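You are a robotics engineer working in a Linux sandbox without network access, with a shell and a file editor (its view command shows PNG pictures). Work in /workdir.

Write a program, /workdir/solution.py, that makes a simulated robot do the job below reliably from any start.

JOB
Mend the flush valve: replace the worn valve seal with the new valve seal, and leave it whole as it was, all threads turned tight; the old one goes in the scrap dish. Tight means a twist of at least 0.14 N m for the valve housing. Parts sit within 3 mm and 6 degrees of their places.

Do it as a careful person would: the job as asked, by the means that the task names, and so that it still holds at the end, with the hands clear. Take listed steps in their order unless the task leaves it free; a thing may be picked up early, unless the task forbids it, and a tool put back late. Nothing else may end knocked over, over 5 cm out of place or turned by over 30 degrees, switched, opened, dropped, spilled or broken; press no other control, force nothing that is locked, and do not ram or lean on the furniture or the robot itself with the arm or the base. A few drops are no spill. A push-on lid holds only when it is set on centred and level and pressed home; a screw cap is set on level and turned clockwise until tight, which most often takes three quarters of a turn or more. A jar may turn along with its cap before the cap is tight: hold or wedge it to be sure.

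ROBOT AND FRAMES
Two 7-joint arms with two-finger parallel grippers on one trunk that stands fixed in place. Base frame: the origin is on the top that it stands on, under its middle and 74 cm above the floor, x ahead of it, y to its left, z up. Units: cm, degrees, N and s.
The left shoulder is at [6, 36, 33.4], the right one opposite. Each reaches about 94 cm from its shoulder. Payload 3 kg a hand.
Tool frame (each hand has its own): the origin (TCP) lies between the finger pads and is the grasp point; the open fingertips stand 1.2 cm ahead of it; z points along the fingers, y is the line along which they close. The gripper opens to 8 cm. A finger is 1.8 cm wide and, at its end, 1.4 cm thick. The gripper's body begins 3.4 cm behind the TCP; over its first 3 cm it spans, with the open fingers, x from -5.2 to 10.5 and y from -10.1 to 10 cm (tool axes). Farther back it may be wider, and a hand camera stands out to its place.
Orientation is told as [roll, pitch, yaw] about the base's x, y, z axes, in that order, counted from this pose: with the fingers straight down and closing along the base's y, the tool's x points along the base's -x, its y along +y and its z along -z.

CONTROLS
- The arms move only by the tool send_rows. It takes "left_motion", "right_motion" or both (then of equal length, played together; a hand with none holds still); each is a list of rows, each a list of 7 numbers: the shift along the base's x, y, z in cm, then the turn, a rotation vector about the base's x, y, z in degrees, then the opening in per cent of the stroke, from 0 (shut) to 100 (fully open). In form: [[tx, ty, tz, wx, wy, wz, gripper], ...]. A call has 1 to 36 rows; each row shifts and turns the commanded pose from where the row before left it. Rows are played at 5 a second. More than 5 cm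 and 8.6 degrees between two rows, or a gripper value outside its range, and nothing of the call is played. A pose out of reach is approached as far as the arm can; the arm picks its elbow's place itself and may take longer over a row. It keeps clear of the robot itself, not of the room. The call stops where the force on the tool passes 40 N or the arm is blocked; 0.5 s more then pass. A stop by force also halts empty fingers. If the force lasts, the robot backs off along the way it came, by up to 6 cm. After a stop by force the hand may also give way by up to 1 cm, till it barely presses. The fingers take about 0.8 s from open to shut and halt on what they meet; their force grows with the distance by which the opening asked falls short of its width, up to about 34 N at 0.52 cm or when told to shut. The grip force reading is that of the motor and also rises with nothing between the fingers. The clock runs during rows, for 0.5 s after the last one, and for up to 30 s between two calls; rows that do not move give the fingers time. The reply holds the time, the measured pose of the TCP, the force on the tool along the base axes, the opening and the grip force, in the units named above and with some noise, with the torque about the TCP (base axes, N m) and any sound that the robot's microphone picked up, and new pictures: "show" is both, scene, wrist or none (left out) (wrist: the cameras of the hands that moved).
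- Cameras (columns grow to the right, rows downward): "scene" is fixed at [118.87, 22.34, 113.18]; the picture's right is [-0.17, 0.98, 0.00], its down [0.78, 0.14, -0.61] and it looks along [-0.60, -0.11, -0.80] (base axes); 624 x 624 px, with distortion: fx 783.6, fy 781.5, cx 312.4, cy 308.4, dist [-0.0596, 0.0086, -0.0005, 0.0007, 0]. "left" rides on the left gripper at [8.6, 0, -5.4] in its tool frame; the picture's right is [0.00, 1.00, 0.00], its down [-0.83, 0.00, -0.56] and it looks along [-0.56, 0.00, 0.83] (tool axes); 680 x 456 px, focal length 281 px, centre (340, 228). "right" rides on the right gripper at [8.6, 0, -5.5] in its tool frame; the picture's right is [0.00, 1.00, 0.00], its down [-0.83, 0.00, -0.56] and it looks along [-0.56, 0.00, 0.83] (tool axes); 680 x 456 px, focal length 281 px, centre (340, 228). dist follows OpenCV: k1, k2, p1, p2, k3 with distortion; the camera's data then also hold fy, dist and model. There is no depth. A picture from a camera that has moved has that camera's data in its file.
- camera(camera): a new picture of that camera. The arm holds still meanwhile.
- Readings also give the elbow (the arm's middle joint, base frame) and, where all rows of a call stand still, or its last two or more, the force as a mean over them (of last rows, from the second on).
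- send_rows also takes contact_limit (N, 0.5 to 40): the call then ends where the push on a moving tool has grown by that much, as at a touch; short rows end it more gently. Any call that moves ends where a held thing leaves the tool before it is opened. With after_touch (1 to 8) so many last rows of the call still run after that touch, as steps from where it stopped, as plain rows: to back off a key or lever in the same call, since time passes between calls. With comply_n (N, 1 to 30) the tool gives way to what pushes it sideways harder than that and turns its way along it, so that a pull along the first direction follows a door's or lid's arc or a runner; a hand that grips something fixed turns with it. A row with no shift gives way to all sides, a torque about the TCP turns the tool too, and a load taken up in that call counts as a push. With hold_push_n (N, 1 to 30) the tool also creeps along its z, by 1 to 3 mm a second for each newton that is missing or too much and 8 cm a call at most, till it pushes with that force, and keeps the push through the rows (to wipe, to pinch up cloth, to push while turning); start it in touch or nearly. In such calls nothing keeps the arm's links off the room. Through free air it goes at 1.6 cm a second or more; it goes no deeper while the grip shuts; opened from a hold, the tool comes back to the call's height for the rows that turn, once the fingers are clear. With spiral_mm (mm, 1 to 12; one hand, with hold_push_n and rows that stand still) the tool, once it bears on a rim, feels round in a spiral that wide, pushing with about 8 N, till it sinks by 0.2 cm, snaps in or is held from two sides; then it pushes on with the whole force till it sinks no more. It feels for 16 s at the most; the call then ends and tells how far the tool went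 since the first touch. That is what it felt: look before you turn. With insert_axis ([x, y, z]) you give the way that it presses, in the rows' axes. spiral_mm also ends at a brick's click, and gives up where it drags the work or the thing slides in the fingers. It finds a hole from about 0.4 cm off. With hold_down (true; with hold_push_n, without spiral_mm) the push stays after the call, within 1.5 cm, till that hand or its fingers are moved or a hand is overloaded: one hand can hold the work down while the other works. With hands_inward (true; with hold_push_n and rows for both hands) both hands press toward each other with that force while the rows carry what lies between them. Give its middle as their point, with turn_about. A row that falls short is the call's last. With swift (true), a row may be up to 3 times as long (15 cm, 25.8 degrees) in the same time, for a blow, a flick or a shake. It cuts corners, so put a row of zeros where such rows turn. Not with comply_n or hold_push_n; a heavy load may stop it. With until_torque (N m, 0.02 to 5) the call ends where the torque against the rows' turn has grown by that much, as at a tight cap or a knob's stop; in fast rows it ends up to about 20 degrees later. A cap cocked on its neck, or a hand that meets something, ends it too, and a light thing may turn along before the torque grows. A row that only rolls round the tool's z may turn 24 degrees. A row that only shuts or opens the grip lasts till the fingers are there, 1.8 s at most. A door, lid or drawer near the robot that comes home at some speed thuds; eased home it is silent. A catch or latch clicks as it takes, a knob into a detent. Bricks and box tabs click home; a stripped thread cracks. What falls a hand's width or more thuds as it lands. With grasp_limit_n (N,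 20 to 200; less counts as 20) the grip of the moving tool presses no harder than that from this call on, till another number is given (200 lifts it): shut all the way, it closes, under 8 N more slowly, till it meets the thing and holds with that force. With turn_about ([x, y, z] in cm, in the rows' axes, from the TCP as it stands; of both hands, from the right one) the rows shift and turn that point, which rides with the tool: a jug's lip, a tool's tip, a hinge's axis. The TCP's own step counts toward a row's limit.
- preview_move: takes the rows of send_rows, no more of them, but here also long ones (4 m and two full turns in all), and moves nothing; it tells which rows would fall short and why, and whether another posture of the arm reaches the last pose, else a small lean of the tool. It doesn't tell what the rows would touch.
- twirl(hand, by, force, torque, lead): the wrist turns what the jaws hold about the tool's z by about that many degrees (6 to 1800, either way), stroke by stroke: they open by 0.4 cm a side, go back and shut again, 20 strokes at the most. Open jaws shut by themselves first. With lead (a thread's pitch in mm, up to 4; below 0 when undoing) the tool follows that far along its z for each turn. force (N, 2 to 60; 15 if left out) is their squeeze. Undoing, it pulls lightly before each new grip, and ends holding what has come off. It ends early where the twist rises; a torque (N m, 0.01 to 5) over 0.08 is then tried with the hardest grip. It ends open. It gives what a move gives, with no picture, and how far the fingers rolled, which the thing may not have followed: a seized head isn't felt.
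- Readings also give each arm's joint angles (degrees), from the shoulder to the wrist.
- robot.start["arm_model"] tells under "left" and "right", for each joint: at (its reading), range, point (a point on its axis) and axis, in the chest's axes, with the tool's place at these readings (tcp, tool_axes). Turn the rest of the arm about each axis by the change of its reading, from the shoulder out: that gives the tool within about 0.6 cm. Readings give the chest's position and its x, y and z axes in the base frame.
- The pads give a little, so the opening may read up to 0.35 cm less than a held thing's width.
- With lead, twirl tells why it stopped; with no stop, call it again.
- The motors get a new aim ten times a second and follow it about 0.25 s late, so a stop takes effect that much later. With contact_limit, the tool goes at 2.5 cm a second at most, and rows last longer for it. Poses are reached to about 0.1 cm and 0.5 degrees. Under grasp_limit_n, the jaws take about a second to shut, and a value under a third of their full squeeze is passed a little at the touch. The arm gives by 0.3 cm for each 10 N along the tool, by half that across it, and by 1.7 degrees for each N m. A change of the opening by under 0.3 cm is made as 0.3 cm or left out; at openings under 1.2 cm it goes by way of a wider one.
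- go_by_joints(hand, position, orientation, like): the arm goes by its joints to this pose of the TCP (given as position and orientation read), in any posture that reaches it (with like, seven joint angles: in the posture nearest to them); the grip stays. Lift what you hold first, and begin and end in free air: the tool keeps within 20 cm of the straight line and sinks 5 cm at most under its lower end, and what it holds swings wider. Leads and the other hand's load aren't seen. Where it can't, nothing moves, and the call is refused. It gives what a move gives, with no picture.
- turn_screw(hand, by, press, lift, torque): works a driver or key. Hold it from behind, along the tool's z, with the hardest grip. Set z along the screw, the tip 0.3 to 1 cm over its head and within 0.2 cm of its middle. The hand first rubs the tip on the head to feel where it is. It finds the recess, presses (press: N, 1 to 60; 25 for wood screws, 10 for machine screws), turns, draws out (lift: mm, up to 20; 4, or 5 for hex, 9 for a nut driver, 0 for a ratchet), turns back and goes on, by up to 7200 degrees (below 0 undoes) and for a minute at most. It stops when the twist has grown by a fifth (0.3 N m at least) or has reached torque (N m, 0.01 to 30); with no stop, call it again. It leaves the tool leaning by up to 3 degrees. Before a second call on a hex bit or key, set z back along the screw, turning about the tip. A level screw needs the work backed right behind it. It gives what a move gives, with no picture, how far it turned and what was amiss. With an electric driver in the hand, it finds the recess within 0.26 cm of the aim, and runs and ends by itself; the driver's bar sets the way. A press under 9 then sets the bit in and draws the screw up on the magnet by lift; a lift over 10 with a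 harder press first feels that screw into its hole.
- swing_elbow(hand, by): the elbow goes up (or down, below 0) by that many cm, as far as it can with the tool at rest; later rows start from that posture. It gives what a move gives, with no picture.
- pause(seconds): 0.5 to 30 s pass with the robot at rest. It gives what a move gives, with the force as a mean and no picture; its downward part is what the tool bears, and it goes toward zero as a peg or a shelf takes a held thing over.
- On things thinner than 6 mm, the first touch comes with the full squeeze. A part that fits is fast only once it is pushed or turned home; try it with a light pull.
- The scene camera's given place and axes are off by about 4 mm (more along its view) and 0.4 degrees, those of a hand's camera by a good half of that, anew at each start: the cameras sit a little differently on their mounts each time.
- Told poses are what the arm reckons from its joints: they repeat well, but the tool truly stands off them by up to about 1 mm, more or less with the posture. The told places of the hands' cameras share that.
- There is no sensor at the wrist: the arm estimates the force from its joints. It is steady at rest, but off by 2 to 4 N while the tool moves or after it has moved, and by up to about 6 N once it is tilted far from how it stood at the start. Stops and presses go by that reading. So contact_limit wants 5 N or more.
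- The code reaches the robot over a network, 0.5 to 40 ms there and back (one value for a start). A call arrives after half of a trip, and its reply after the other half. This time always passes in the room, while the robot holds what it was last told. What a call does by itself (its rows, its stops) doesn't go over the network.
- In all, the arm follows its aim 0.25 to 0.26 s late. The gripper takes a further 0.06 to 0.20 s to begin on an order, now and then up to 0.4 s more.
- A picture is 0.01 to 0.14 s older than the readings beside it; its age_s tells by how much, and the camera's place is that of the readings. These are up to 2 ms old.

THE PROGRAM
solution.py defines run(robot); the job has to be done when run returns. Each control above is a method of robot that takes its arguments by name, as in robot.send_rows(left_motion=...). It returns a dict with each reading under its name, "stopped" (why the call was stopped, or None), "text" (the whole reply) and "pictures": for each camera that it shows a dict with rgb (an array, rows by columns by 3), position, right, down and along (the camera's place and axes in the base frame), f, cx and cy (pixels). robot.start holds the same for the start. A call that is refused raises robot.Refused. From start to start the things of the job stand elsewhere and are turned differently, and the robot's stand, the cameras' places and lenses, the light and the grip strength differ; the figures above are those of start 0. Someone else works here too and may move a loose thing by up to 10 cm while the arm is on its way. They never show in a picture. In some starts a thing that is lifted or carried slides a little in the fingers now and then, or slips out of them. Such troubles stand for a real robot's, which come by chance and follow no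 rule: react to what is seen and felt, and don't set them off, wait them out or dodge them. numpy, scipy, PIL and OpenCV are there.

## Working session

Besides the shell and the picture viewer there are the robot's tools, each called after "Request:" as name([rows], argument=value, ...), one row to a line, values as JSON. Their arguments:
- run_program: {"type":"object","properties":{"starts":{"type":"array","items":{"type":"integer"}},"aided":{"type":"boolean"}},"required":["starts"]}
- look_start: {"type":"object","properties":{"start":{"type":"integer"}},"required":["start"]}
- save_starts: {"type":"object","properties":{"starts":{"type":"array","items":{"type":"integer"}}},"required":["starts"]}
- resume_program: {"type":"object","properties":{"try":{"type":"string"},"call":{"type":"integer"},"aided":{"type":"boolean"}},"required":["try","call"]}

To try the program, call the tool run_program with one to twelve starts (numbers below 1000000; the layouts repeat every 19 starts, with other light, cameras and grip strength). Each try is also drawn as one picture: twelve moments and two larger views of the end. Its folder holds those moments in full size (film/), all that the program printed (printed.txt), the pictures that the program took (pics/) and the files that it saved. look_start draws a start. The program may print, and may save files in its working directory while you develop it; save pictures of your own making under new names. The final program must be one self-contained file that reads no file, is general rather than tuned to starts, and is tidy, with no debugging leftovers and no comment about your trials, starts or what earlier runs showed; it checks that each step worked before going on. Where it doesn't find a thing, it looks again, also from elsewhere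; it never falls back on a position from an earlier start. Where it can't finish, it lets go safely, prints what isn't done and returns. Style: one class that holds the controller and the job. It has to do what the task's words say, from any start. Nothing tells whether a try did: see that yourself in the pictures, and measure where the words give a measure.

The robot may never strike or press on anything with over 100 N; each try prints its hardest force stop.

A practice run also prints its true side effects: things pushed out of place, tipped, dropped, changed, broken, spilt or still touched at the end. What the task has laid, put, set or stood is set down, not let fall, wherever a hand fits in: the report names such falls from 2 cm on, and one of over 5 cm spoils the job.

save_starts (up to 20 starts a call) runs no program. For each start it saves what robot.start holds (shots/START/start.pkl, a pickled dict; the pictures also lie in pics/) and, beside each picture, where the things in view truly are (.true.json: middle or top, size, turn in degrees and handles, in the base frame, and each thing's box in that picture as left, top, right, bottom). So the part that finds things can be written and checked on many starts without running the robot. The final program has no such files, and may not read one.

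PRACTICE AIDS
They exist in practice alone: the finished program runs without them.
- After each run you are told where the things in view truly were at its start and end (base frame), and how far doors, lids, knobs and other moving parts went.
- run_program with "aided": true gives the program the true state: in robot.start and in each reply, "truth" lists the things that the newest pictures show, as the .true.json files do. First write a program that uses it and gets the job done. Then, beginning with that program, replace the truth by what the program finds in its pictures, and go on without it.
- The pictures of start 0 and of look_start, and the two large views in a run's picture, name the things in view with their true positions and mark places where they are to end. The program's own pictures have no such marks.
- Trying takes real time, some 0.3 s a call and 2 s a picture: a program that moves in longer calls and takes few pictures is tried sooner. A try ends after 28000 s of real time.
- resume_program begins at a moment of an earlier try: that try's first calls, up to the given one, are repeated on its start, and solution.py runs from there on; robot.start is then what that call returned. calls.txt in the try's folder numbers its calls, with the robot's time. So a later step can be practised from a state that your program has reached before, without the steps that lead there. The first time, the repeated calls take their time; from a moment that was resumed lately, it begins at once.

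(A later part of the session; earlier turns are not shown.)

```bash
cd /workdir; cat src/h_job.py src/i_run.py src/z_run.py
```

```text
    # ------------------------------------------------------------------ the steps of the job

    def survey(self):
        """Look over the table with both hands, find the things and map the rest."""
        for hand in HANDS:
            self.move(hand, lifted_to(self.aim[hand], 44))
        self.rest("left")
        views = []
        for shift in ((0, 0, 0), (8, 10, 4), (-6, 16, 0)):
            for hand in ("right", "left"):
                own = []
                for lookout in LOOKOUTS:
                    self.goes_to(hand, hand_pose(on_side(hand, np.add(lookout, shift)), AZIMUTHS, 34))
                    own.append(self.snap(hand))
                self.rest(hand)
                self.calibrate(hand, own)
                views += own
            missing = [name for name in ("valve", "seal", "dish") if not self.spot(views, name, (35, 0), 55)]
            if not missing:
                self.things["tray"], self.home = self.things["seal"], self.things["valve"]
                return self.chart(views)
        raise RuntimeError(f"the {missing[0]} is nowhere to be seen")

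    def shift_valve(self, target, keep_yaw):
        if not self.carrying("valve"):
            self.pick("valve", lambda: self.carry_option("valve", target, LEANS, keep_yaw))
        hand = self.carrying("valve")
        options = self.put_options(hand, target, (0,) if keep_yaw else AZIMUTHS)
        self.travel(options + self.put_options(hand, target, (-8, 8, -16, 16)))
        self.set_down(hand, target[:3, 3])

    def make_room(self):
        """Move the valve if the hands cannot work on it where it stands, and it can be lifted."""
        carried = self.carrying("valve")
        if not carried and (any(self.loads.values()) or "housing" in self.stack and self.screwed < 200):
            return
        here = -1.0 if carried else self.elbow_room(self.place("valve"))
        sites = []
        for target in self.free_spots("valve", (42, 0), 16)[:40] if here < 0.5 else ():
            margin = self.elbow_room(target[:3, 3])
            if margin > here + 1 and (carried or self.carry_option("valve", target, LEANS)):
                sites.append((margin, target))
                if margin > 2.5:
                    break
        if sites:
            self.shift_valve(max(sites, key=lambda site: site[0])[1], False)
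        elif carried:
            self.shift_valve(self.home, True)

    def over_valve(self, plan):
        """Bring a hand over the valve by the first of the options that a plan gives."""
        def best():
            self.make_room()
            return first(plan())

        return self.hover("valve", best)

    def meet(self, part):
        """Bring the hand that is to hold the valve near it while a part is pulled off.

        Tells that hand, its azimuth, and the balls of its arm along the way that it is to go.
        """
        hold = self.over_valve(lambda: self.pairing(part, self.place("valve")))
        holder = hold["hand"]
        trace, _ = self.follow(holder, self.joints(holder)[None], hold["path"][None])
        return holder, AZIMUTHS[hold["number"]], self.balls(holder, trace[0])

    def join(self, hand, part, azimuth, other):
        """Bring the pulling hand over a part, clear of the holding arm, and look; tells its option."""
        paths = self.partner_paths(part, self.place("valve"), azimuth)
        option = self.travel(self.options(hand, paths, other, skip=("valve",), close_work=True))
        self.confirm(hand, "valve")
        return option

    def hold_valve(self, hand, azimuth, kind, height):
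        """From behind the valve, grip its housing or its rod with a level hand."""
        self.jaws(hand, GRIPS[kind][1] + 2)
        _, behind, goal = holder_poses(self.place("valve"), azimuth, height)
        self.move(hand, behind, 2)
        self.move(hand, shifted(goal, -4.5 * heading(azimuth)), 2)
        self.creep(hand, goal)
        self.close_on(hand, kind)

    def leave_rod(self, hand, azimuth):
        self.jaws(hand, 1.6)
        self.move(hand, holder_poses(self.place("valve"), azimuth, self.aim[hand][2, 3])[1], 1.5)

    def leave_housing(self, hand, azimuth):
        """Open the holding hand; should the valve go along with a pad, strip that off downwards."""
        self.jaws(hand, 8)
        for _ in range(4):
            if self.look(OTHER[hand], "valve") < 0.6:
                return self.withdraw(hand)
            self.feel(hand, lifted_to(self.aim[hand], 5.4), 28, 0.2)
            self.bear(hand, 0)
            self.move(hand, shifted(self.aim[hand], -1.5 * heading(azimuth)))
        raise RuntimeError(f"the valve clings to the {hand} hand")

    def pull_button(self):
        """One hand holds the housing down while the other pulls the button off."""
        if "button" in self.stack:
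            holder, azimuth, swept = self.meet("button")
            hand = OTHER[holder]
            self.move(holder, holder_poses(self.place("valve"), azimuth, 7)[1], 2)
            pull = self.join(hand, "button", azimuth, swept)
            self.hold_valve(holder, azimuth, "housing", 7)
            self.grasp(pull, "valve", "button", SEATS["button"])
            grip = np.linalg.inv(self.pose(hand)) @ self.goal_of("button")
            self.nudge(hand, 4.5, 0.15)
            self.expect(hand, "button")
            self.aim[hand] = self.pose(hand)
            self.take(hand, "button", self.aim[hand] @ grip)
            del self.stack["button"]
            self.markings = markings(self.snap(hand), self.pose(hand) @ self.loads[hand]["grip"])
            self.withdraw(hand)
            self.leave_housing(holder, azimuth)
        self.put_aside("button")

    def put_aside(self, part):
        hand = self.carrying(part)
        if hand:
            self.rest(OTHER[hand])
            self.park(hand)

    def stroke(self, hand, degrees, push, rate):
        """Turn the gripped housing while pressing the valve on the table, and follow the thread.

        Tells how far the base has turned along, which it does once the twist beats its friction.
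        """
        start, before = self.aim[hand], self.things["valve"]
        self.bear(hand, push)
        goal = turned(self.aim[hand], degrees)
        stopped = self.send(hand, line(self.aim[hand], goal, turn_step=rate), until_torque=0.7)
        if stopped and "torque" not in stopped:
            raise RuntimeError(f"the {hand} hand was stopped in a turn: {stopped}")
        went = turn_between(start, self.aim[hand])[2]
        self.bear(hand, 0)
        self.jaws(hand, 8)
        centred = self.look(hand, "valve") < 0.5  # then the fingers will draw it back to their axis
        along = wrapped(yaw_of(self.things["valve"]) - yaw_of(before) - went / 2, 180) + went / 2
        axis = before if centred else self.things["valve"]
        self.things["valve"] = make_pose(axis[:3, 3], turned(before, along)[:3, :3])
        self.screwed = max(self.screwed + along - went, -360)
        self.stack["housing"] = SEATS["housing"] + 0.6 * np.clip(1 - self.screwed / THREAD, 0, 1)
        return along

    def regrip(self, hand, azimuth):
        """Turn the open hand round the housing to this azimuth, and grip again."""
        self.aim[hand] = self.pose(hand)
        goal = grip_pose("housing", self.place("valve") + UP * self.stack["housing"], azimuth)
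        self.glide(hand, line(self.aim[hand], goal, turn_step=20))
        self.move(hand, goal)
        self.close_on(hand, "housing")

    def unscrew_housing(self):
        """Turn the housing off, pressing the valve on the table so that it does not turn along."""
        if "housing" in self.stack:
            option = self.over_valve(lambda: self.twist_options(self.place("valve")))
            hand, azimuth = option["hand"], stance(option["path"][0])[0]
            self.grasp(option, "valve", "housing", self.stack["housing"])
            for count in range(16):
                if self.screwed > THREAD - 20:
                    self.stroke(hand, 40, 33 if count else 24, 5)
                else:
                    self.stroke(hand, STROKE, 8, 16)
                self.regrip(hand, azimuth)
                if self.screwed < -30:
                    self.take(hand, "housing", shifted(self.things["valve"], UP * self.stack["housing"]))
                    if not self.valve_follows(hand, 1.5):
                        break
                    self.loads[hand] = None
                    self.nudge(hand, -1.5)
                    self.screwed = 100
            else:
                raise RuntimeError("the housing does not come off")
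            del self.stack["housing"]
            self.move(hand, shifted(self.aim[hand], UP * 14), 1)
        self.put_aside("housing")

    def lift_plunger(self):
        """Draw the plunger, with the float on it, off the rod."""
        if "plunger" in self.stack:
            option = self.over_valve(lambda: self.grip_options("plunger", self.goal_of("plunger")))
            hand = option["hand"]
            self.grasp(option, "valve", "plunger", SEATS["plunger"])
            self.take(hand, "plunger", self.goal_of("plunger"))
            del self.stack["plunger"]
            self.move(hand, shifted(self.aim[hand], UP * 13), 1)
        self.put_aside("plunger")

    def press_seal(self, option, height, force):
        """Press a seal down the rod with the fingertips, which sets it level; tells where it got."""
        hand, (azimuth, lean) = option["hand"], stance(option["path"][0])
        over_foot = GRIPS["seal"][2] + np.dot((FINGERTIPS, 0.95), heading(lean)[:2])
        pose = grip_pose("seal", self.place("valve"), azimuth, lean)
        self.jaws(hand, 1.5)
        for z in (ROD_TIP + 1.6, ROD_TIP + 0.4):
            self.move(hand, lifted_to(pose, z + over_foot), 2)
        self.feel(hand, lifted_to(pose, height + over_foot), force, 0.2)
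        self.bear(hand, 0)
        reached = self.pose(hand)[2, 3] - over_foot
        self.withdraw(hand)
        return reached

    def draw_seal(self, hand, height):
        """Draw the gripped worn seal up the rod to this height, allowing for how both arms give."""
        over_foot = self.pose(hand)[2, 3] - self.stack["worn seal"]
        self.stack["worn seal"] = height
        for _ in range(5):
            short = height + over_foot - self.push(hand) / HOLD_STIFFNESS - self.pose(hand)[2, 3]
            if short < 0.2:
                break
            self.nudge(hand, short, 0.2)
        self.bear(hand, 0)
        self.stack["worn seal"] = self.pose(hand)[2, 3] - over_foot
        self.expect(hand, "worn seal")
        if self.stack["worn seal"] < min(height - 0.8, ROD_TIP):
            raise RuntimeError("the worn seal does not come up the rod")

    def pull_worn_seal(self):
        """Draw the worn seal up the rod, which the other hand holds first above and then below it."""
        if "worn seal" not in self.stack:
            return
        holder, azimuth, swept = self.meet("worn seal")
        hand, seat = OTHER[holder], SEATS["worn seal"]
        pull = self.join(hand, "worn seal", azimuth, swept)
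        if self.stack["worn seal"] != seat:
            reached = self.press_seal(pull, seat - 1.8, 30)
            if reached < seat - 0.7:
                self.lose(hand, "worn seal")
            self.stack["worn seal"] = max(reached, seat)
        self.grasp(pull, "valve", "worn seal", self.stack["worn seal"])
        self.hold_valve(holder, azimuth, "base", ROD_TIP - 0.9)
        self.draw_seal(hand, seat + 1.8)
        self.jaws(hand, 5.3)
        self.aim[hand] = self.pose(hand)  # clear of the seat, the pads can take more of the seal
        self.nudge(hand, self.stack["worn seal"] + 0.75 - self.aim[hand][2, 3])
        self.close_on(hand, "worn seal")
        grip = np.linalg.inv(self.pose(hand)) @ shifted(self.things["valve"], UP * self.stack["worn seal"])
        self.draw_seal(hand, 9.2)
        self.leave_rod(holder, azimuth)
        self.hold_valve(holder, azimuth, "base", 7)
        self.draw_seal(hand, ROD_TIP + 2.5)
        self.aim[hand] = self.pose(hand)
        self.take(hand, "worn seal", self.aim[hand] @ grip)
        del self.stack["worn seal"]
        self.withdraw(hand)
        self.withdraw(holder)

    def scrap_worn_seal(self):
        """Lay the worn seal in the dish, by way of the table if that hand cannot get there."""
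        def plan():
            return self.handiest(self.put_options(hand, self.goal_of("worn seal"), skip=("dish",)))

        def scrapped():
            return np.linalg.norm((self.place("worn seal") - self.place("dish"))[:2]) < 3.5

        hand = self.carrying("worn seal")
        if hand:
            self.rest(OTHER[hand])
            if not plan():
                self.park(hand)
        elif scrapped():
            return
        hand = self.fetch("worn seal", lambda: self.onward_option("worn seal"))
        self.hover("dish", plan)
        azimuth, lean = stance(self.aim[hand])
        self.set_down(hand, self.goal_of("worn seal")[:3, 3] - heading(azimuth) * lean / 45)
        if not scrapped():
            raise RuntimeError("the worn seal is not in the dish")

    def bring(self, part, turn=None):
        """Carry a part to over the rod, if need be at a given turn; tells the hand."""
        def seated():
            return turned(self.goal_of(part), turn or 0)

        def pick_plan():
            return self.carry_option(part, seated(), keep_yaw=turn is not None) or self.carry_option(part, seated())

        def put_plan():
            ways = [self.put_options(hand, seated(), turns, 18 - SEATS[part], ("valve",))
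                    for turns in ((AZIMUTHS,) if turn is None else ((0,), AZIMUTHS))]
            return self.handiest(first(filter(None, ways)) or [])

        self.make_room()
        hand = self.fetch(part, pick_plan)
        self.hover("valve", put_plan)
        return hand

    def near_tip(self, hand, shift=0.0):
        """Bring the load down to just over the tip of the rod, provided that it still sits well."""
        load = self.loads[hand]
        if np.linalg.norm(load["slide"]) + abs(self.width(hand) - load["width"]) > 0.35:
            raise RuntimeError(f"the {load['name']} has slid in the fingers")
        for height in (1.4, 0.8, 0.4):
            self.move(hand, self.tool_over(hand, self.place("valve") + shift + UP * (ROD_TIP + height)), 0.5)

    def foot_height(self, hand):
        return (self.pose(hand) @ self.loads[hand]["grip"])[2, 3]

    def sink(self, hand, height, limit, step=0.15):
        """Lower the load's foot to this height, unless it takes too much; tells where it got."""
        drop = self.foot_height(hand) - height
        self.feel(hand, shifted(self.aim[hand], -UP * drop), limit, step)
        self.nudge(hand, 0)
        return self.foot_height(hand)

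    def thread_on(self, hand, height, force):
        """Get the load over the tip of the rod down to this height, feeling round if it catches."""
        if self.sink(hand, height - force / 2 / STIFFNESS, force) < height + 0.4:
            return
        self.bear(hand, 2)
        self.send(hand, self.aim[hand][None].repeat(3, 0), hold_push_n=force, spiral_mm=5)
        self.aim[hand] = self.pose(hand)
        if self.foot_height(hand) > height + 0.4 and self.sink(hand, height - 0.5, force) > height + 0.4:
            raise RuntimeError(f"the {self.loads[hand]['name']} does not go on the rod")

    def tap(self, hand, force):
        """Ease off and press the load down again with about this force."""
        eased = lifted_to(self.aim[hand], self.pose(hand)[2, 3] + 0.2)
        self.send(hand, np.array([eased] * 2))
        self.nudge(hand, -0.2 - force / STIFFNESS, 0.2)

    def find_hole(self, hand):
        """Touch the seal on the rod, spot after spot, till the tip is in its hole; tells the rim's height.

        Rubber drags the loose valve, so the seal is lifted between the spots. The first is well off
        the hole. Where the hand gets lower than there, light taps draw the valve in under it.
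        """
        side, rim = self.aim[hand][:3, 1], 0.0
        for shift in (0.8 * side, 0 * side, *0.35 * heading(AZIMUTHS[::4]), *0.65 * heading(AZIMUTHS[2::4])):
            self.near_tip(hand, shift)
            self.sink(hand, ROD_TIP - 0.8, 6)
            rim = max(rim, self.pose(hand)[2, 3])
            for _ in range(5):
                if 0.04 < rim - self.pose(hand)[2, 3] < 0.2:
                    self.tap(hand, 7)
            if rim - self.pose(hand)[2, 3] >= 0.2:
                return rim
            self.move(hand, lifted_to(self.aim[hand], rim + 1))
            self.confirm(hand, "valve")
        raise RuntimeError("the hole of the seal is not to be found")

    def start_seal(self, hand):
        """Press the seal on the tip of the rod with growing force, and make sure that it is on."""
        rim = self.find_hole(hand)
        for force in range(7, 32, 3):
            if self.pose(hand)[2, 3] > rim - 1.1:
                self.tap(hand, force)
        self.bear(hand, 0)
        self.look(hand, "valve")
        off = (self.pose(hand) @ self.loads[hand]["grip"])[:2, 3] - self.place("valve")[:2]
        depth = rim - self.pose(hand)[2, 3]
        if depth < 0.9 or np.linalg.norm(off) > 0.6:
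            self.pull_test(hand)
        self.leave_on(hand, ROD_TIP - depth)

    def pull_test(self, hand):
        """Make sure that the load holds on the rod, by lifting the valve with it."""
        if not self.valve_follows(hand, 1.2):
            raise RuntimeError(f"the {self.loads[hand]['name']} does not hold on the rod")
        self.nudge(hand, -1.2)

    def leave_on(self, hand, height):
        """Let go of the load at this height on the valve, and see that it stays there."""
        part = self.loads[hand]["name"]
        self.stack[part] = height
        self.let_go(hand)
        self.withdraw(hand)
        self.look(hand, "valve")
        if not self.shows(hand, part):
            self.lose(hand, part)

    def fit_seal(self):
        """Start the new seal on the rod, and press it some way down."""
        if "seal" not in self.stack:
            self.start_seal(self.bring("seal"))
        option = self.over_valve(lambda: self.grip_options("valve", self.things["valve"]))
        self.stack["seal"] = self.press_seal(option, 9, 30)
        if self.stack["seal"] > 10.8:
            raise RuntimeError("the seal does not slide down the rod")

    def fit_plunger(self):
        if "plunger" not in self.stack:
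            hand = self.bring("plunger")
            self.near_tip(hand)
            self.thread_on(hand, 12.9, 7)
            self.sink(hand, SEATS["plunger"] - 0.2, 24, 0.25)
            self.bear(hand, 26)
            self.bear(hand, 3)
            self.check_load(self.snap(hand))
            self.stack["seal"] = self.foot_height(hand) - GRIPS["seal"][2]
            if self.stack["seal"] > SEATS["seal"] + 0.35:
                raise RuntimeError("the seal has not gone home")
            self.stack["seal"] = SEATS["seal"]
            self.leave_on(hand, SEATS["plunger"])

    def set_housing_on(self):
        if "housing" not in self.stack:
            hand = self.bring("housing")
            self.near_tip(hand)
            self.sink(hand, 5.0, 9, 0.45)
            if self.sink(hand, 1.8, 8) > 3.3:
                raise RuntimeError("the housing does not go down on its thread")
            self.screwed = 0
            self.leave_on(hand, SEATS["housing"] + 0.6)

    def tighten_housing(self):
        """Turn the housing on till the base turns along, which under this push takes some 0.35 N m."""
        option = self.over_valve(lambda: self.twist_options(self.place("valve")))
        hand, azimuth = option["hand"], stance(option["path"][-1])[0]
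        self.grasp(option, "valve", "housing", self.stack["housing"])
        self.jaws(hand, 8)
        for _ in range(20):
            self.regrip(hand, azimuth)
            degrees = np.clip(THREAD - 10 - self.screwed, 30, STROKE)
            if self.stroke(hand, -degrees, 22, degrees / 8) < -6 and self.screwed > THREAD - 150:
                self.stack["housing"] = SEATS["housing"]
                return self.withdraw(hand)
        raise RuntimeError("the housing does not get tight")

    def fit_button(self):
        """Press the button on until it snaps, or holds when it is pulled."""
        hand = self.bring("button", 0)
        self.near_tip(hand)
        self.thread_on(hand, SEATS["button"] + 0.5, 9)
        self.heard = ""
        self.sink(hand, SEATS["button"] - 2, 30, 0.1)
        self.bear(hand, 0)
        if "snap" not in self.heard:
            self.pull_test(hand)
        self.leave_on(hand, SEATS["button"])

    def return_valve(self):
        """Stand the valve back as it stood, if the work has moved or turned it."""
        if "valve" in self.things:
            off = np.linalg.inv(self.home) @ self.things["valve"]
            if np.linalg.norm(off[:2, 3]) < 3 and abs(yaw_of(off)) < 18:
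                return
        self.shift_valve(self.home, True)

    def clear_hands(self):
        for hand in HANDS:
            self.withdraw(hand)
        for hand in HANDS:
            self.rest(hand)

    def steps(self):
        return [("look over the table", self.survey),
                ("pull the button off", self.pull_button),
                ("unscrew the housing", self.unscrew_housing),
                ("lift the plunger off", self.lift_plunger),
                ("pull the worn seal off", self.pull_worn_seal),
                ("lay the worn seal in the scrap dish", self.scrap_worn_seal),
                ("put the new seal on", self.fit_seal),
                ("push the seal home with the plunger", self.fit_plunger),
                ("set the housing on", self.set_housing_on),
                ("turn the housing tight", self.tighten_housing),
                ("press the button on", self.fit_button),
                ("stand the valve back in its place", self.return_valve),
                ("take the hands clear", self.clear_hands)]

    # ------------------------------------------------------------------ running the job

    def attempt(self, action, *arguments):
        """Do something; tells whether it worked, and prints why if it did not."""
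        try:
            action(*arguments)
        except (RuntimeError, LookupError, ValueError, self.robot.Refused) as setback:
            print(f"Setback: {setback}")
            return False
        return True

    def recover(self):
        """Take the hands clear, find and set right whatever is lost, and free them for a new grip."""
        for hand in sorted(HANDS, key=lambda hand: stance(self.pose(hand))[1] < 70):
            self.withdraw(hand)
        for _ in range(3):
            while self.lost:
                hand, name = self.lost[0]
                self.hunt(hand, name)
                del self.lost[0]
                if name in TILTS:
                    self.examine(name)
            if not self.tilts:
                break
            self.set_right(first(self.tilts))
        else:
            raise RuntimeError("a part that has fallen over does not stay on its foot")
        for part in SEATS:
            self.put_aside(part)

    def carry_out(self, step):
        """Do a step, and after a setback try it anew; tells whether it is done."""
        self.shunned.clear()
        for _ in range(7):
            known = len(self.shunned)
            if self.attempt(step):
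                return True
            if len(self.shunned) == known:
                self.shunned.clear()
            if not any(self.attempt(self.recover) for _ in range(3)):
                break
        return False

    def work(self):
        steps = self.steps()
        for done, (_, step) in enumerate(steps):
            if not self.carry_out(step):
                if self.carrying("valve"):
                    self.attempt(self.shift_valve, self.home, False)
                self.attempt(self.clear_hands)
                print("Not done: " + "; ".join(title for title, _ in steps[done:]) + ".")
                return
        print("The flush valve is mended.")


def run(robot):
    ValveJob(robot).work()
```

```bash
cd /workdir; cat src/a_head.py src/b_init.py src/c_kin.py
```

```text
"""Mend the flush valve: strip it, change its seal and build it up again.

Lengths are in cm, angles in degrees, forces in N; poses are 4 x 4 matrices in the base frame.
"""
import itertools

import cv2
import numpy as np
from scipy import ndimage
from scipy.spatial.transform import Rotation

HANDS = ("left", "right")
OTHER = {"left": "right", "right": "left"}
SIDEWAYS = np.array([0.0, 1.0, 0.0])
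UP = np.array([0.0, 0.0, 1.0])
FINGERS_DOWN = np.diag([-1.0, 1.0, -1.0])
AZIMUTHS = np.arange(0.0, 360.0, 15.0)
FINGERTIPS = 1.25  # how far they stand ahead of the grasp point
STIFFNESS = 21.0  # N for each cm that the arm and the pads give along the tool
HOLD_STIFFNESS = 33.0  # the same for a level hand that holds the valve down
UNEASE = np.array([0.003, 0.008, 0.006, 0.004, 0.005, 0.003, 0.004])  # a degree off mid-range
REST = (25.0, 66.0, 46.0)  # where the left hand waits; the right one waits opposite
LOOKOUTS = [(24.0, 8.0, 46.0), (55.0, 5.0, 44.0), (52.0, 42.0, 44.0)]

# Balls that cover the right wrist and hand (the left is their mirror image):
# x, y, z in the tool frame, and radius.
HAND_BALLS = np.array(
    [(0, 0, -b, 4.9) for b in (13.5, 19, 25)]
    + [(0, y, -b, 2.4) for y in (-8, -4, 0, 4, 8) for b in (5.4, 8.5)]
    + [(0, y, -b, 1.4) for y in (-4.8, 4.8) for b in (0, 2.5)]
    + [(0, -7, -13, 2.8), (-4, 0, -6, 2.2), (9.3, 0, -6.3, 2.0), (5.5, 0, -8, 1.2)])
# Upright cylinders that cover the trunk and the arms' columns: x, y, radius, top.
TRUNK_POSTS = [(1, 0, 7.5, 16), (-3, 0, 3.0, 120),
               (6, 36, 7, 36), (1, 36, 11, 8), (6, -36, 7, 36), (1, -36, 11, 8)]
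KEEP_OUT = [(6, 36, 9.8, 13), (6, -36, 9.8, 13)]  # the berth that the arms give their columns
# The same for the things of the job: radius, top.
THING_POSTS = {"valve": [(6.6, 1.1), (2.9, 14.3)], "dish": [(7.2, 2.2)], "tray": [(7.2, 1.1)],
               "seal": [(2.2, 1.8)], "worn seal": [(2.2, 1.8)], "button": [(2.1, 1.9)],
               "housing": [(2.9, 10.2)], "plunger": [(2.2, 6.4)]}

# The map of the table top: corner, cell size and number of cells along x, y and z.
MAP_CORNER = np.array([-30.0, -90.0, 0.0])
MAP_CELL = 1.5
MAP_SHAPE = (88, 121, 32)
TALLEST = 28.0  # taken as the height of whatever cannot be seen over


def first(items):
    return next(iter(items), None)


def cross_matrix(axis):
    return np.cross(np.eye(3), axis)


def spin(axis, degrees):
    """Rotation matrices about one unit axis."""
    k = cross_matrix(axis)
    angle = np.radians(np.asarray(degrees, float))[..., None, None]
    return np.eye(3) + np.sin(angle) * k + (1 - np.cos(angle)) * (k @ k)


def apply(matrix, vector):
    return (matrix @ np.asarray(vector)[..., None])[..., 0]


def transposed(matrix):
    return np.swapaxes(matrix, -1, -2)


def wrapped(degrees, period=360):
    return (degrees + period / 2) % period - period / 2


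def heading(azimuth):
    return apply(spin(UP, azimuth), np.array([1.0, 0.0, 0.0]))


def at_height(place, z):
    return np.array([place[0], place[1], z], float)


def make_pose(position, rotation):
    position, rotation = np.asarray(position, float), np.asarray(rotation, float)
    pose = np.zeros(np.broadcast_shapes(position.shape[:-1], rotation.shape[:-2]) + (4, 4))
    pose[..., :3, :3], pose[..., :3, 3], pose[..., 3, 3] = rotation, position, 1
    return pose


def hand_pose(position, azimuth, lean=0.0):
    """The hand leans from upright till it points along the azimuth; its camera is on that side."""
    return make_pose(position, spin(UP, azimuth + 180) @ spin(SIDEWAYS, lean) @ FINGERS_DOWN)


def stance(pose):
    """The azimuth and the lean of a hand."""
    azimuth = np.degrees(np.arctan2(pose[1, 1], pose[0, 1])) + 90
    return azimuth, np.degrees(np.arctan2(pose[:3, 2] @ heading(azimuth), -pose[2, 2]))


def roll_pitch_yaw(pose):
    """The orientation of a hand as the robot tells it."""
    turn = pose[:3, :3] @ FINGERS_DOWN
    yaw = np.degrees(np.arctan2(turn[1, 0], turn[0, 0]))
    rest = spin(UP, -yaw) @ turn
    return [*np.degrees(np.arctan2(-rest[[1, 2], [2, 0]], rest[[1, 0], [1, 0]])).tolist(), float(yaw)]


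def on_side(hand, point):
    return np.multiply(point, (1, 1 if hand == "left" else -1, 1))


def shifted(pose, shift):
    return make_pose(pose[..., :3, 3] + shift, pose[..., :3, :3])


def lifted_to(pose, z):
    return shifted(pose, UP * (z - pose[2, 3]))


def turn_between(first, second):
    return Rotation.from_matrix(second[:3, :3] @ first[:3, :3].T).as_rotvec(degrees=True)


def mismatch(first, second):
    """How far poses are apart, a turn of 4 degrees counting as about 1 cm."""
    return np.linalg.norm((first - second)[..., :3, :], axis=-2) @ (10, 10, 0, 1)


def line(first, second, step=4.0, turn_step=8.0):
    """Evenly spaced poses from just after the first up to the second."""
    shift, turn = second[:3, 3] - first[:3, 3], turn_between(first, second)
    count = int(np.ceil(max(np.linalg.norm(shift) / step, np.linalg.norm(turn) / turn_step, 1)))
    part = np.arange(1, count + 1)[:, None] / count
    turns = Rotation.from_rotvec(part * turn, degrees=True).as_matrix()
    return make_pose(first[:3, 3] + part * shift, turns @ first[:3, :3])


def polyline(*poses):
    return np.concatenate([poses[0][None]] + [line(a, b) for a, b in zip(poses, poses[1:])])


def sweep(pivot, first, second, long_way):
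    """Poses that swing round an upright pivot, the hand turning the short or the long way."""
    ends = []
    for pose in (first, second):
        x, y, _ = pose[:3, 3] - pivot
        ends.append(np.array([np.hypot(x, y), np.degrees(np.arctan2(y, x)), pose[2, 3], *stance(pose)]))
    change = ends[1] - ends[0]
    twist = wrapped(change[3] - change[1])
    change[3] = change[1] + twist - 360 * np.sign(twist) * long_way
    around = np.radians(change[1]) * max(ends[0][0], ends[1][0])
    count = int(max(np.linalg.norm([change[0], around, change[2]]) / 4, np.hypot(*change[3:]) / 7.5)) + 1
    radius, bearing, z, azimuth, lean = (ends[0] + np.linspace(0, 1, count + 1)[:, None] * change).T
    points = at_height(pivot, 0) + radius[:, None] * heading(bearing) + z[:, None] * UP
    return hand_pose(points, azimuth, lean)


def padded(paths):
    """Paths in one array, the shorter ones resting at their ends."""
    longest = max(len(path) for path in paths)
    return np.array([path[np.minimum(np.arange(longest), len(path) - 1)] for path in paths])


def ball_gaps(first, second):
    """The gap between each ball of one set and each of another; a ball is x, y, z and radius."""
    a, b = first[..., :3], second[..., :3]
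    squares = (a ** 2).sum(-1)[..., :, None] + (b ** 2).sum(-1)[..., None, :] - 2 * a @ transposed(b)
    return np.sqrt(np.maximum(squares, 0)) - first[..., :, None, 3] - second[..., None, :, 3]


def angle_about(axis, first, second):
    """The turn about the axis that takes the first vector towards the second."""
    flat = (first * second).sum(-1) - (first @ axis) * (second @ axis)
    return np.degrees(np.arctan2(np.cross(first, second) @ axis, flat))


def two_turns(outer, inner, source, goal, branch):
    """Turns about two crossing axes that take source to goal, and whether there are any."""
    cosine, normal = outer @ inner, np.cross(outer, inner)
    a = (cosine * (source @ inner) - goal @ outer) / (cosine ** 2 - 1)
    b = (cosine * (goal @ outer) - source @ inner) / (cosine ** 2 - 1)
    rest = ((goal * goal).sum(-1) - a ** 2 - b ** 2 - 2 * a * b * cosine) / (normal @ normal)
    middle = a[:, None] * outer + b[:, None] * inner
    middle += branch * np.sqrt(np.maximum(rest, 0))[:, None] * normal
    return angle_about(outer, middle, goal), angle_about(inner, source, middle), rest >= 0


class ValveJob:
    """The controller of the two arms, and the job that they do."""

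    def __init__(self, robot):
        self.robot = robot
        self.reading = dict(robot.start)
        self.arms = {hand: self.read_arm(hand) for hand in HANDS}
        self.aim = {hand: self.pose(hand) for hand in HANDS}
        self.opening = dict.fromkeys(HANDS, 100.0)
        self.idle_force = dict.fromkeys(HANDS, 0.0)
        self.mounts = dict.fromkeys(HANDS, np.eye(4))  # how each camera sits off its told place
        self.loads = dict.fromkeys(HANDS)  # what each hand carries, and how
        self.resting = dict.fromkeys(HANDS)  # the balls of each arm where it waits
        self.lost = []  # hands and what has slipped from them
        self.shunned = []  # hands and poses that they have failed to get to
        self.dice = np.random.default_rng(0)
        self.heard = ""
        self.free_space = np.zeros(MAP_SHAPE) + np.arange(MAP_SHAPE[2]) * MAP_CELL - TALLEST
        self.inland = None  # how far each cell of the table top is from its edge
        self.things = {}  # poses of what stands loose on the table
        self.tilts = {}  # how far those are tipped that have fallen over
        self.markings = None  # those of the button as it sat on the valve
        self.stack = {name: z for name, z in SEATS.items() if name != "seal"}  # what is on the valve
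        self.home = None  # where the valve is to be left
        self.screwed = THREAD  # how far the housing is turned on

    # ------------------------------------------------------------------ readings

    def pose(self, hand):
        turn = Rotation.from_euler("xyz", self.reading[hand + "_orientation"], degrees=True)
        return make_pose(self.reading[hand + "_position"], turn.as_matrix() @ FINGERS_DOWN)

    def joints(self, hand):
        return np.array(self.reading[hand + "_joint angles"])

    def width(self, hand):
        return self.reading[hand + "_gripper_width"]

    def standing(self, hand):
        return self.balls(hand, self.joints(hand))

    # ------------------------------------------------------------------ the arms' geometry

    def read_arm(self, hand):
        """The arm's joints and the balls that cover it, as they stand at the start."""
        model = self.robot.start["arm_model"][hand]
        chest = np.array(self.robot.start["chest position"])
        points, axes = np.array(model["point"]) + chest, np.array(model["axis"])
        axes /= np.linalg.norm(axes, axis=1)[:, None]
        tool = make_pose(model["tcp"] + chest, np.transpose(model["tool_axes"]))
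        twists = np.zeros((7, 4, 4))
        for twist, axis, point in zip(twists, axes, points):
            twist[:3, :3], twist[:3, 3] = cross_matrix(axis), -np.cross(axis, point)
        shoulder, elbow, wrist = points[0], points[3], points[4]
        upper = axes[2] * np.sign(axes[2] @ (elbow - shoulder))
        fore = axes[4] * np.sign(axes[4] @ (wrist - elbow))
        mirror = 1 if hand == "right" else -1
        inwards = mirror * axes[5]
        balls = [(0, shoulder + 7 * axes[1], 6.0), (0, shoulder - 7 * axes[1], 6.0),
                 (2, shoulder + 13 * upper, 7.0), (2, shoulder + 24 * upper, 6.5),
                 (3, elbow + 5.3 * axes[3], 6.0), (3, elbow - 5.3 * axes[3], 6.0),
                 (3, wrist - 32 * fore, 6.3), (3, wrist - 24 * fore, 6.0),
                 (4, wrist - 16 * fore + 4 * inwards, 5.5), (4, wrist - 8 * fore + 8 * inwards, 4.5),
                 (4, wrist + 7 * inwards, 5.8), (5, wrist, 5.5)]
        arm_count = len(balls)
        balls += [(6, (tool @ [x, mirror * y, z, 1])[:3], radius) for x, y, z, radius in HAND_BALLS]
        limits = np.array(model["range"])
        limits[3, 0] = max(limits[3, 0], 30)  # a stretched arm neither steers nor feels well
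        return dict(at=np.array(model["at"]), limits=limits, points=points, axes=axes, tool=tool,
                    twists=twists, squares=twists @ twists, arm_count=arm_count,
                    links=np.array([ball[0] for ball in balls]),
                    centres=np.array([[*ball[1], 1] for ball in balls]),
                    radii=np.array([ball[2] for ball in balls]))

    def link_motions(self, hand, joints):
        """How each link has moved from where it stood at the start."""
        arm = self.arms[hand]
        angle = np.radians(joints - arm["at"])[..., None, None]
        links = np.eye(4) + np.sin(angle) * arm["twists"] + (1 - np.cos(angle)) * arm["squares"]
        for j in range(1, 7):
            links[..., j, :, :] = links[..., j - 1, :, :] @ links[..., j, :, :]
        return links

    def tool_at(self, hand, joints):
        return self.link_motions(hand, joints)[..., 6, :, :] @ self.arms[hand]["tool"]

    def balls(self, hand, joints):
        """Centre and radius of the balls that cover the arm at these joint angles."""
        arm = self.arms[hand]
        balls = apply(self.link_motions(hand, joints)[..., arm["links"], :, :], arm["centres"])
        balls[..., 3] = arm["radii"]
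        return balls

    def postures(self, hand, poses):
        """The postures that reach each pose, sampled over the last joint: pose numbers, angles."""
        arm = self.arms[hand]
        axes, limits, at = arm["axes"], arm["limits"], arm["at"]
        shoulder, elbow, wrist, flange = arm["points"][[0, 3, 4, 6]]
        samples = np.arange(limits[6, 0] + 8, limits[6, 1] - 7, 8.0) - at[6]
        number, q7 = np.repeat(np.arange(len(poses)), len(samples)), np.tile(samples, len(poses))
        back = spin(axes[6], -q7)
        motion = poses[number] @ np.linalg.inv(arm["tool"])
        motion = motion @ make_pose(flange - back @ flange, back)
        goal = apply(transposed(motion[:, :3, :3]), shoulder - motion[:, :3, 3]) - wrist
        fore, upper = wrist - elbow, shoulder - elbow
        cosine = (fore @ fore + upper @ upper - (goal ** 2).sum(1))
        cosine /= 2 * np.linalg.norm(fore) * np.linalg.norm(upper)
        q4 = angle_about(axes[3], fore, upper) - np.degrees(np.arccos(np.clip(cosine, -1, 1)))
        bend = spin(axes[3], q4)
        bent = transposed(bend) @ upper - fore
        numbers, solutions, middle = [], [], limits.mean(1)
        for wrist_branch in (1, -1):
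            q5, q6, wrist_ok = two_turns(axes[4], axes[5], goal, bent, wrist_branch)
            rest = motion[:, :3, :3] @ transposed(bend @ spin(axes[4], q5) @ spin(axes[5], q6))
            for branch in (1, -1):
                q1, q2, shoulder_ok = two_turns(axes[0], axes[1], axes[2], rest @ axes[2], branch)
                roll = transposed(spin(axes[0], q1) @ spin(axes[1], q2)) @ rest
                q3 = angle_about(axes[2], axes[3], roll @ axes[3])
                joints = wrapped(np.stack([q1, q2, q3, q4, q5, q6, q7], 1) + at - middle) + middle
                ok = wrist_ok & shoulder_ok & (abs(cosine) < 1)
                ok &= ((joints > limits[:, 0]) & (joints < limits[:, 1])).all(1)
                numbers.append(number[ok])
                solutions.append(joints[ok])
        return np.concatenate(numbers), np.concatenate(solutions)

    def follow(self, hand, joints, paths):
        """The joint angles along paths, moving the joints as little as may be, and the miss."""
        arm = self.arms[hand]
        trace, misses = [], []
        for k in range(paths.shape[1]):
            for _ in range(3):
                links = self.link_motions(hand, joints)
                tool = links[:, 6] @ arm["tool"]
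                axes = apply(links[..., :3, :3], arm["axes"])
                points = apply(links[..., :3, :3], arm["points"]) + links[..., :3, 3]
                rates = np.concatenate([np.cross(axes, tool[:, None, :3, 3] - points), 30 * axes], 2)
                turn = np.cross(tool[:, :3, :3], paths[:, k, :3, :3], axis=1).sum(2) / 2
                error = np.concatenate([paths[:, k, :3, 3] - tool[:, :3, 3], 30 * turn], 1)
                damped = transposed(rates) @ rates + np.eye(6)
                change = np.degrees(rates @ np.linalg.solve(damped, error[..., None]))[..., 0]
                joints = joints + np.clip(change, -12, 12)
            trace.append(joints)
            misses.append(np.linalg.norm(error, axis=1))
        return np.stack(trace, 1), np.stack(misses, 1)

    # ------------------------------------------------------------------ planning

    def room(self, points, skip=(), more_posts=()):
        """How far points are from all that stands on the table, bar the things named."""
        cells = ((points - MAP_CORNER) / MAP_CELL).reshape(-1, 3).T
        room = ndimage.map_coordinates(self.free_space, cells, order=1, mode="nearest").reshape(points.shape[:-1])
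        posts = TRUNK_POSTS + [(*pose[:2, 3], *post) for name, pose in self.things.items()
                               if name not in skip for post in THING_POSTS[name]]
        for x, y, radius, top in (*posts, *more_posts):
            aside = np.hypot(points[..., 0] - x, points[..., 1] - y) - radius
            room = np.minimum(room, np.hypot(np.maximum(aside, 0), np.maximum(points[..., 2] - top, 0)))
        return room

    def margin(self, hand, joints, other, skip=(), close_work=False):
        """What a posture has to spare, in cm, to the room, the other arm's balls and its limits.

        In close work the two hands are placed to fit each other, so only their arms are kept apart.
        """
        arm = self.arms[hand]
        count = arm["arm_count"]
        balls = self.balls(hand, joints)
        centres, radii = balls[..., :3], arm["radii"]
        gaps = self.room(centres, skip, KEEP_OUT) - radii - 1.0
        gaps[..., :count] = np.minimum(gaps[..., :count] - 1.5, centres[..., :count, 2] - radii[:count] - 1)
        gaps[..., :3] = np.inf  # these sit on the arm's own column
        gaps[..., 9:] = np.minimum(gaps[..., 9:], ball_gaps(balls[..., 9:, :], balls[..., :4, :]).min(-1) - 1.5)
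        if other is not None:
            apart = ball_gaps(balls, other.reshape(-1, 4)) - 2.0
            if close_work:
                apart[..., count:, np.arange(apart.shape[-1]) % len(radii) >= count] = np.inf
            gaps = np.minimum(gaps, apart.min(-1))
        spare = gaps.min(-1)
        if self.loads[hand]:
            load = self.loads[hand]
            foot = (self.tool_at(hand, joints) @ load["grip"])[..., :3, 3]
            spare = np.minimum(spare, self.room(foot + UP, skip) - THING_POSTS[load["name"]][0][0] - 0.3)
        slack = np.minimum(joints - arm["limits"][:, 0], arm["limits"][:, 1] - joints).min(-1)
        return np.minimum(spare, (slack - 4) / 4)

    def rate(self, hand, joints, paths, other, **conditions):
        """Follow paths from postures: the joint angles, and the margin at each pose."""
        trace, misses = self.follow(hand, joints, paths)
        margins = self.margin(hand, trace, other, **conditions)
        return trace, np.where(misses > 0.3, -9.0, margins)

    def options(self, hand, paths, other=None, **conditions):
        """The best way to follow each of these paths, best first, if it has any."""
        paths = padded(paths)
        numbers, joints = self.postures(hand, paths[:, 0])
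        if len(numbers) == 0:
            return []
        unease = np.linalg.norm((joints - self.arms[hand]["limits"].mean(1)) * UNEASE, axis=1)
        margins = self.margin(hand, joints, other, **conditions)
        for pose in (pose for side, pose in self.shunned if side == hand):
            margins[mismatch(paths[numbers, 0], pose) < 2] = -1
        order = np.argsort(unease - np.minimum(margins, 3))
        order = order[margins[order] >= 0]
        order = np.concatenate([order[numbers[order] == n][:8] for n in range(len(paths))])
        if len(order) == 0:
            return []
        numbers, joints, unease = numbers[order], joints[order], unease[order]
        trace, margins = self.rate(hand, joints, paths[numbers], other, **conditions)
        margins = margins.min(1)
        merits = np.minimum(margins, 3) - unease
        best = {}
        for i in np.argsort(-merits):
            if margins[i] >= 0:
                best.setdefault(numbers[i], dict(hand=hand, number=numbers[i], path=paths[numbers[i]],
                                                 trace=trace[i], margin=margins[i], merit=merits[i],
                                                 other=other, conditions=conditions))
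        return list(best.values())
```

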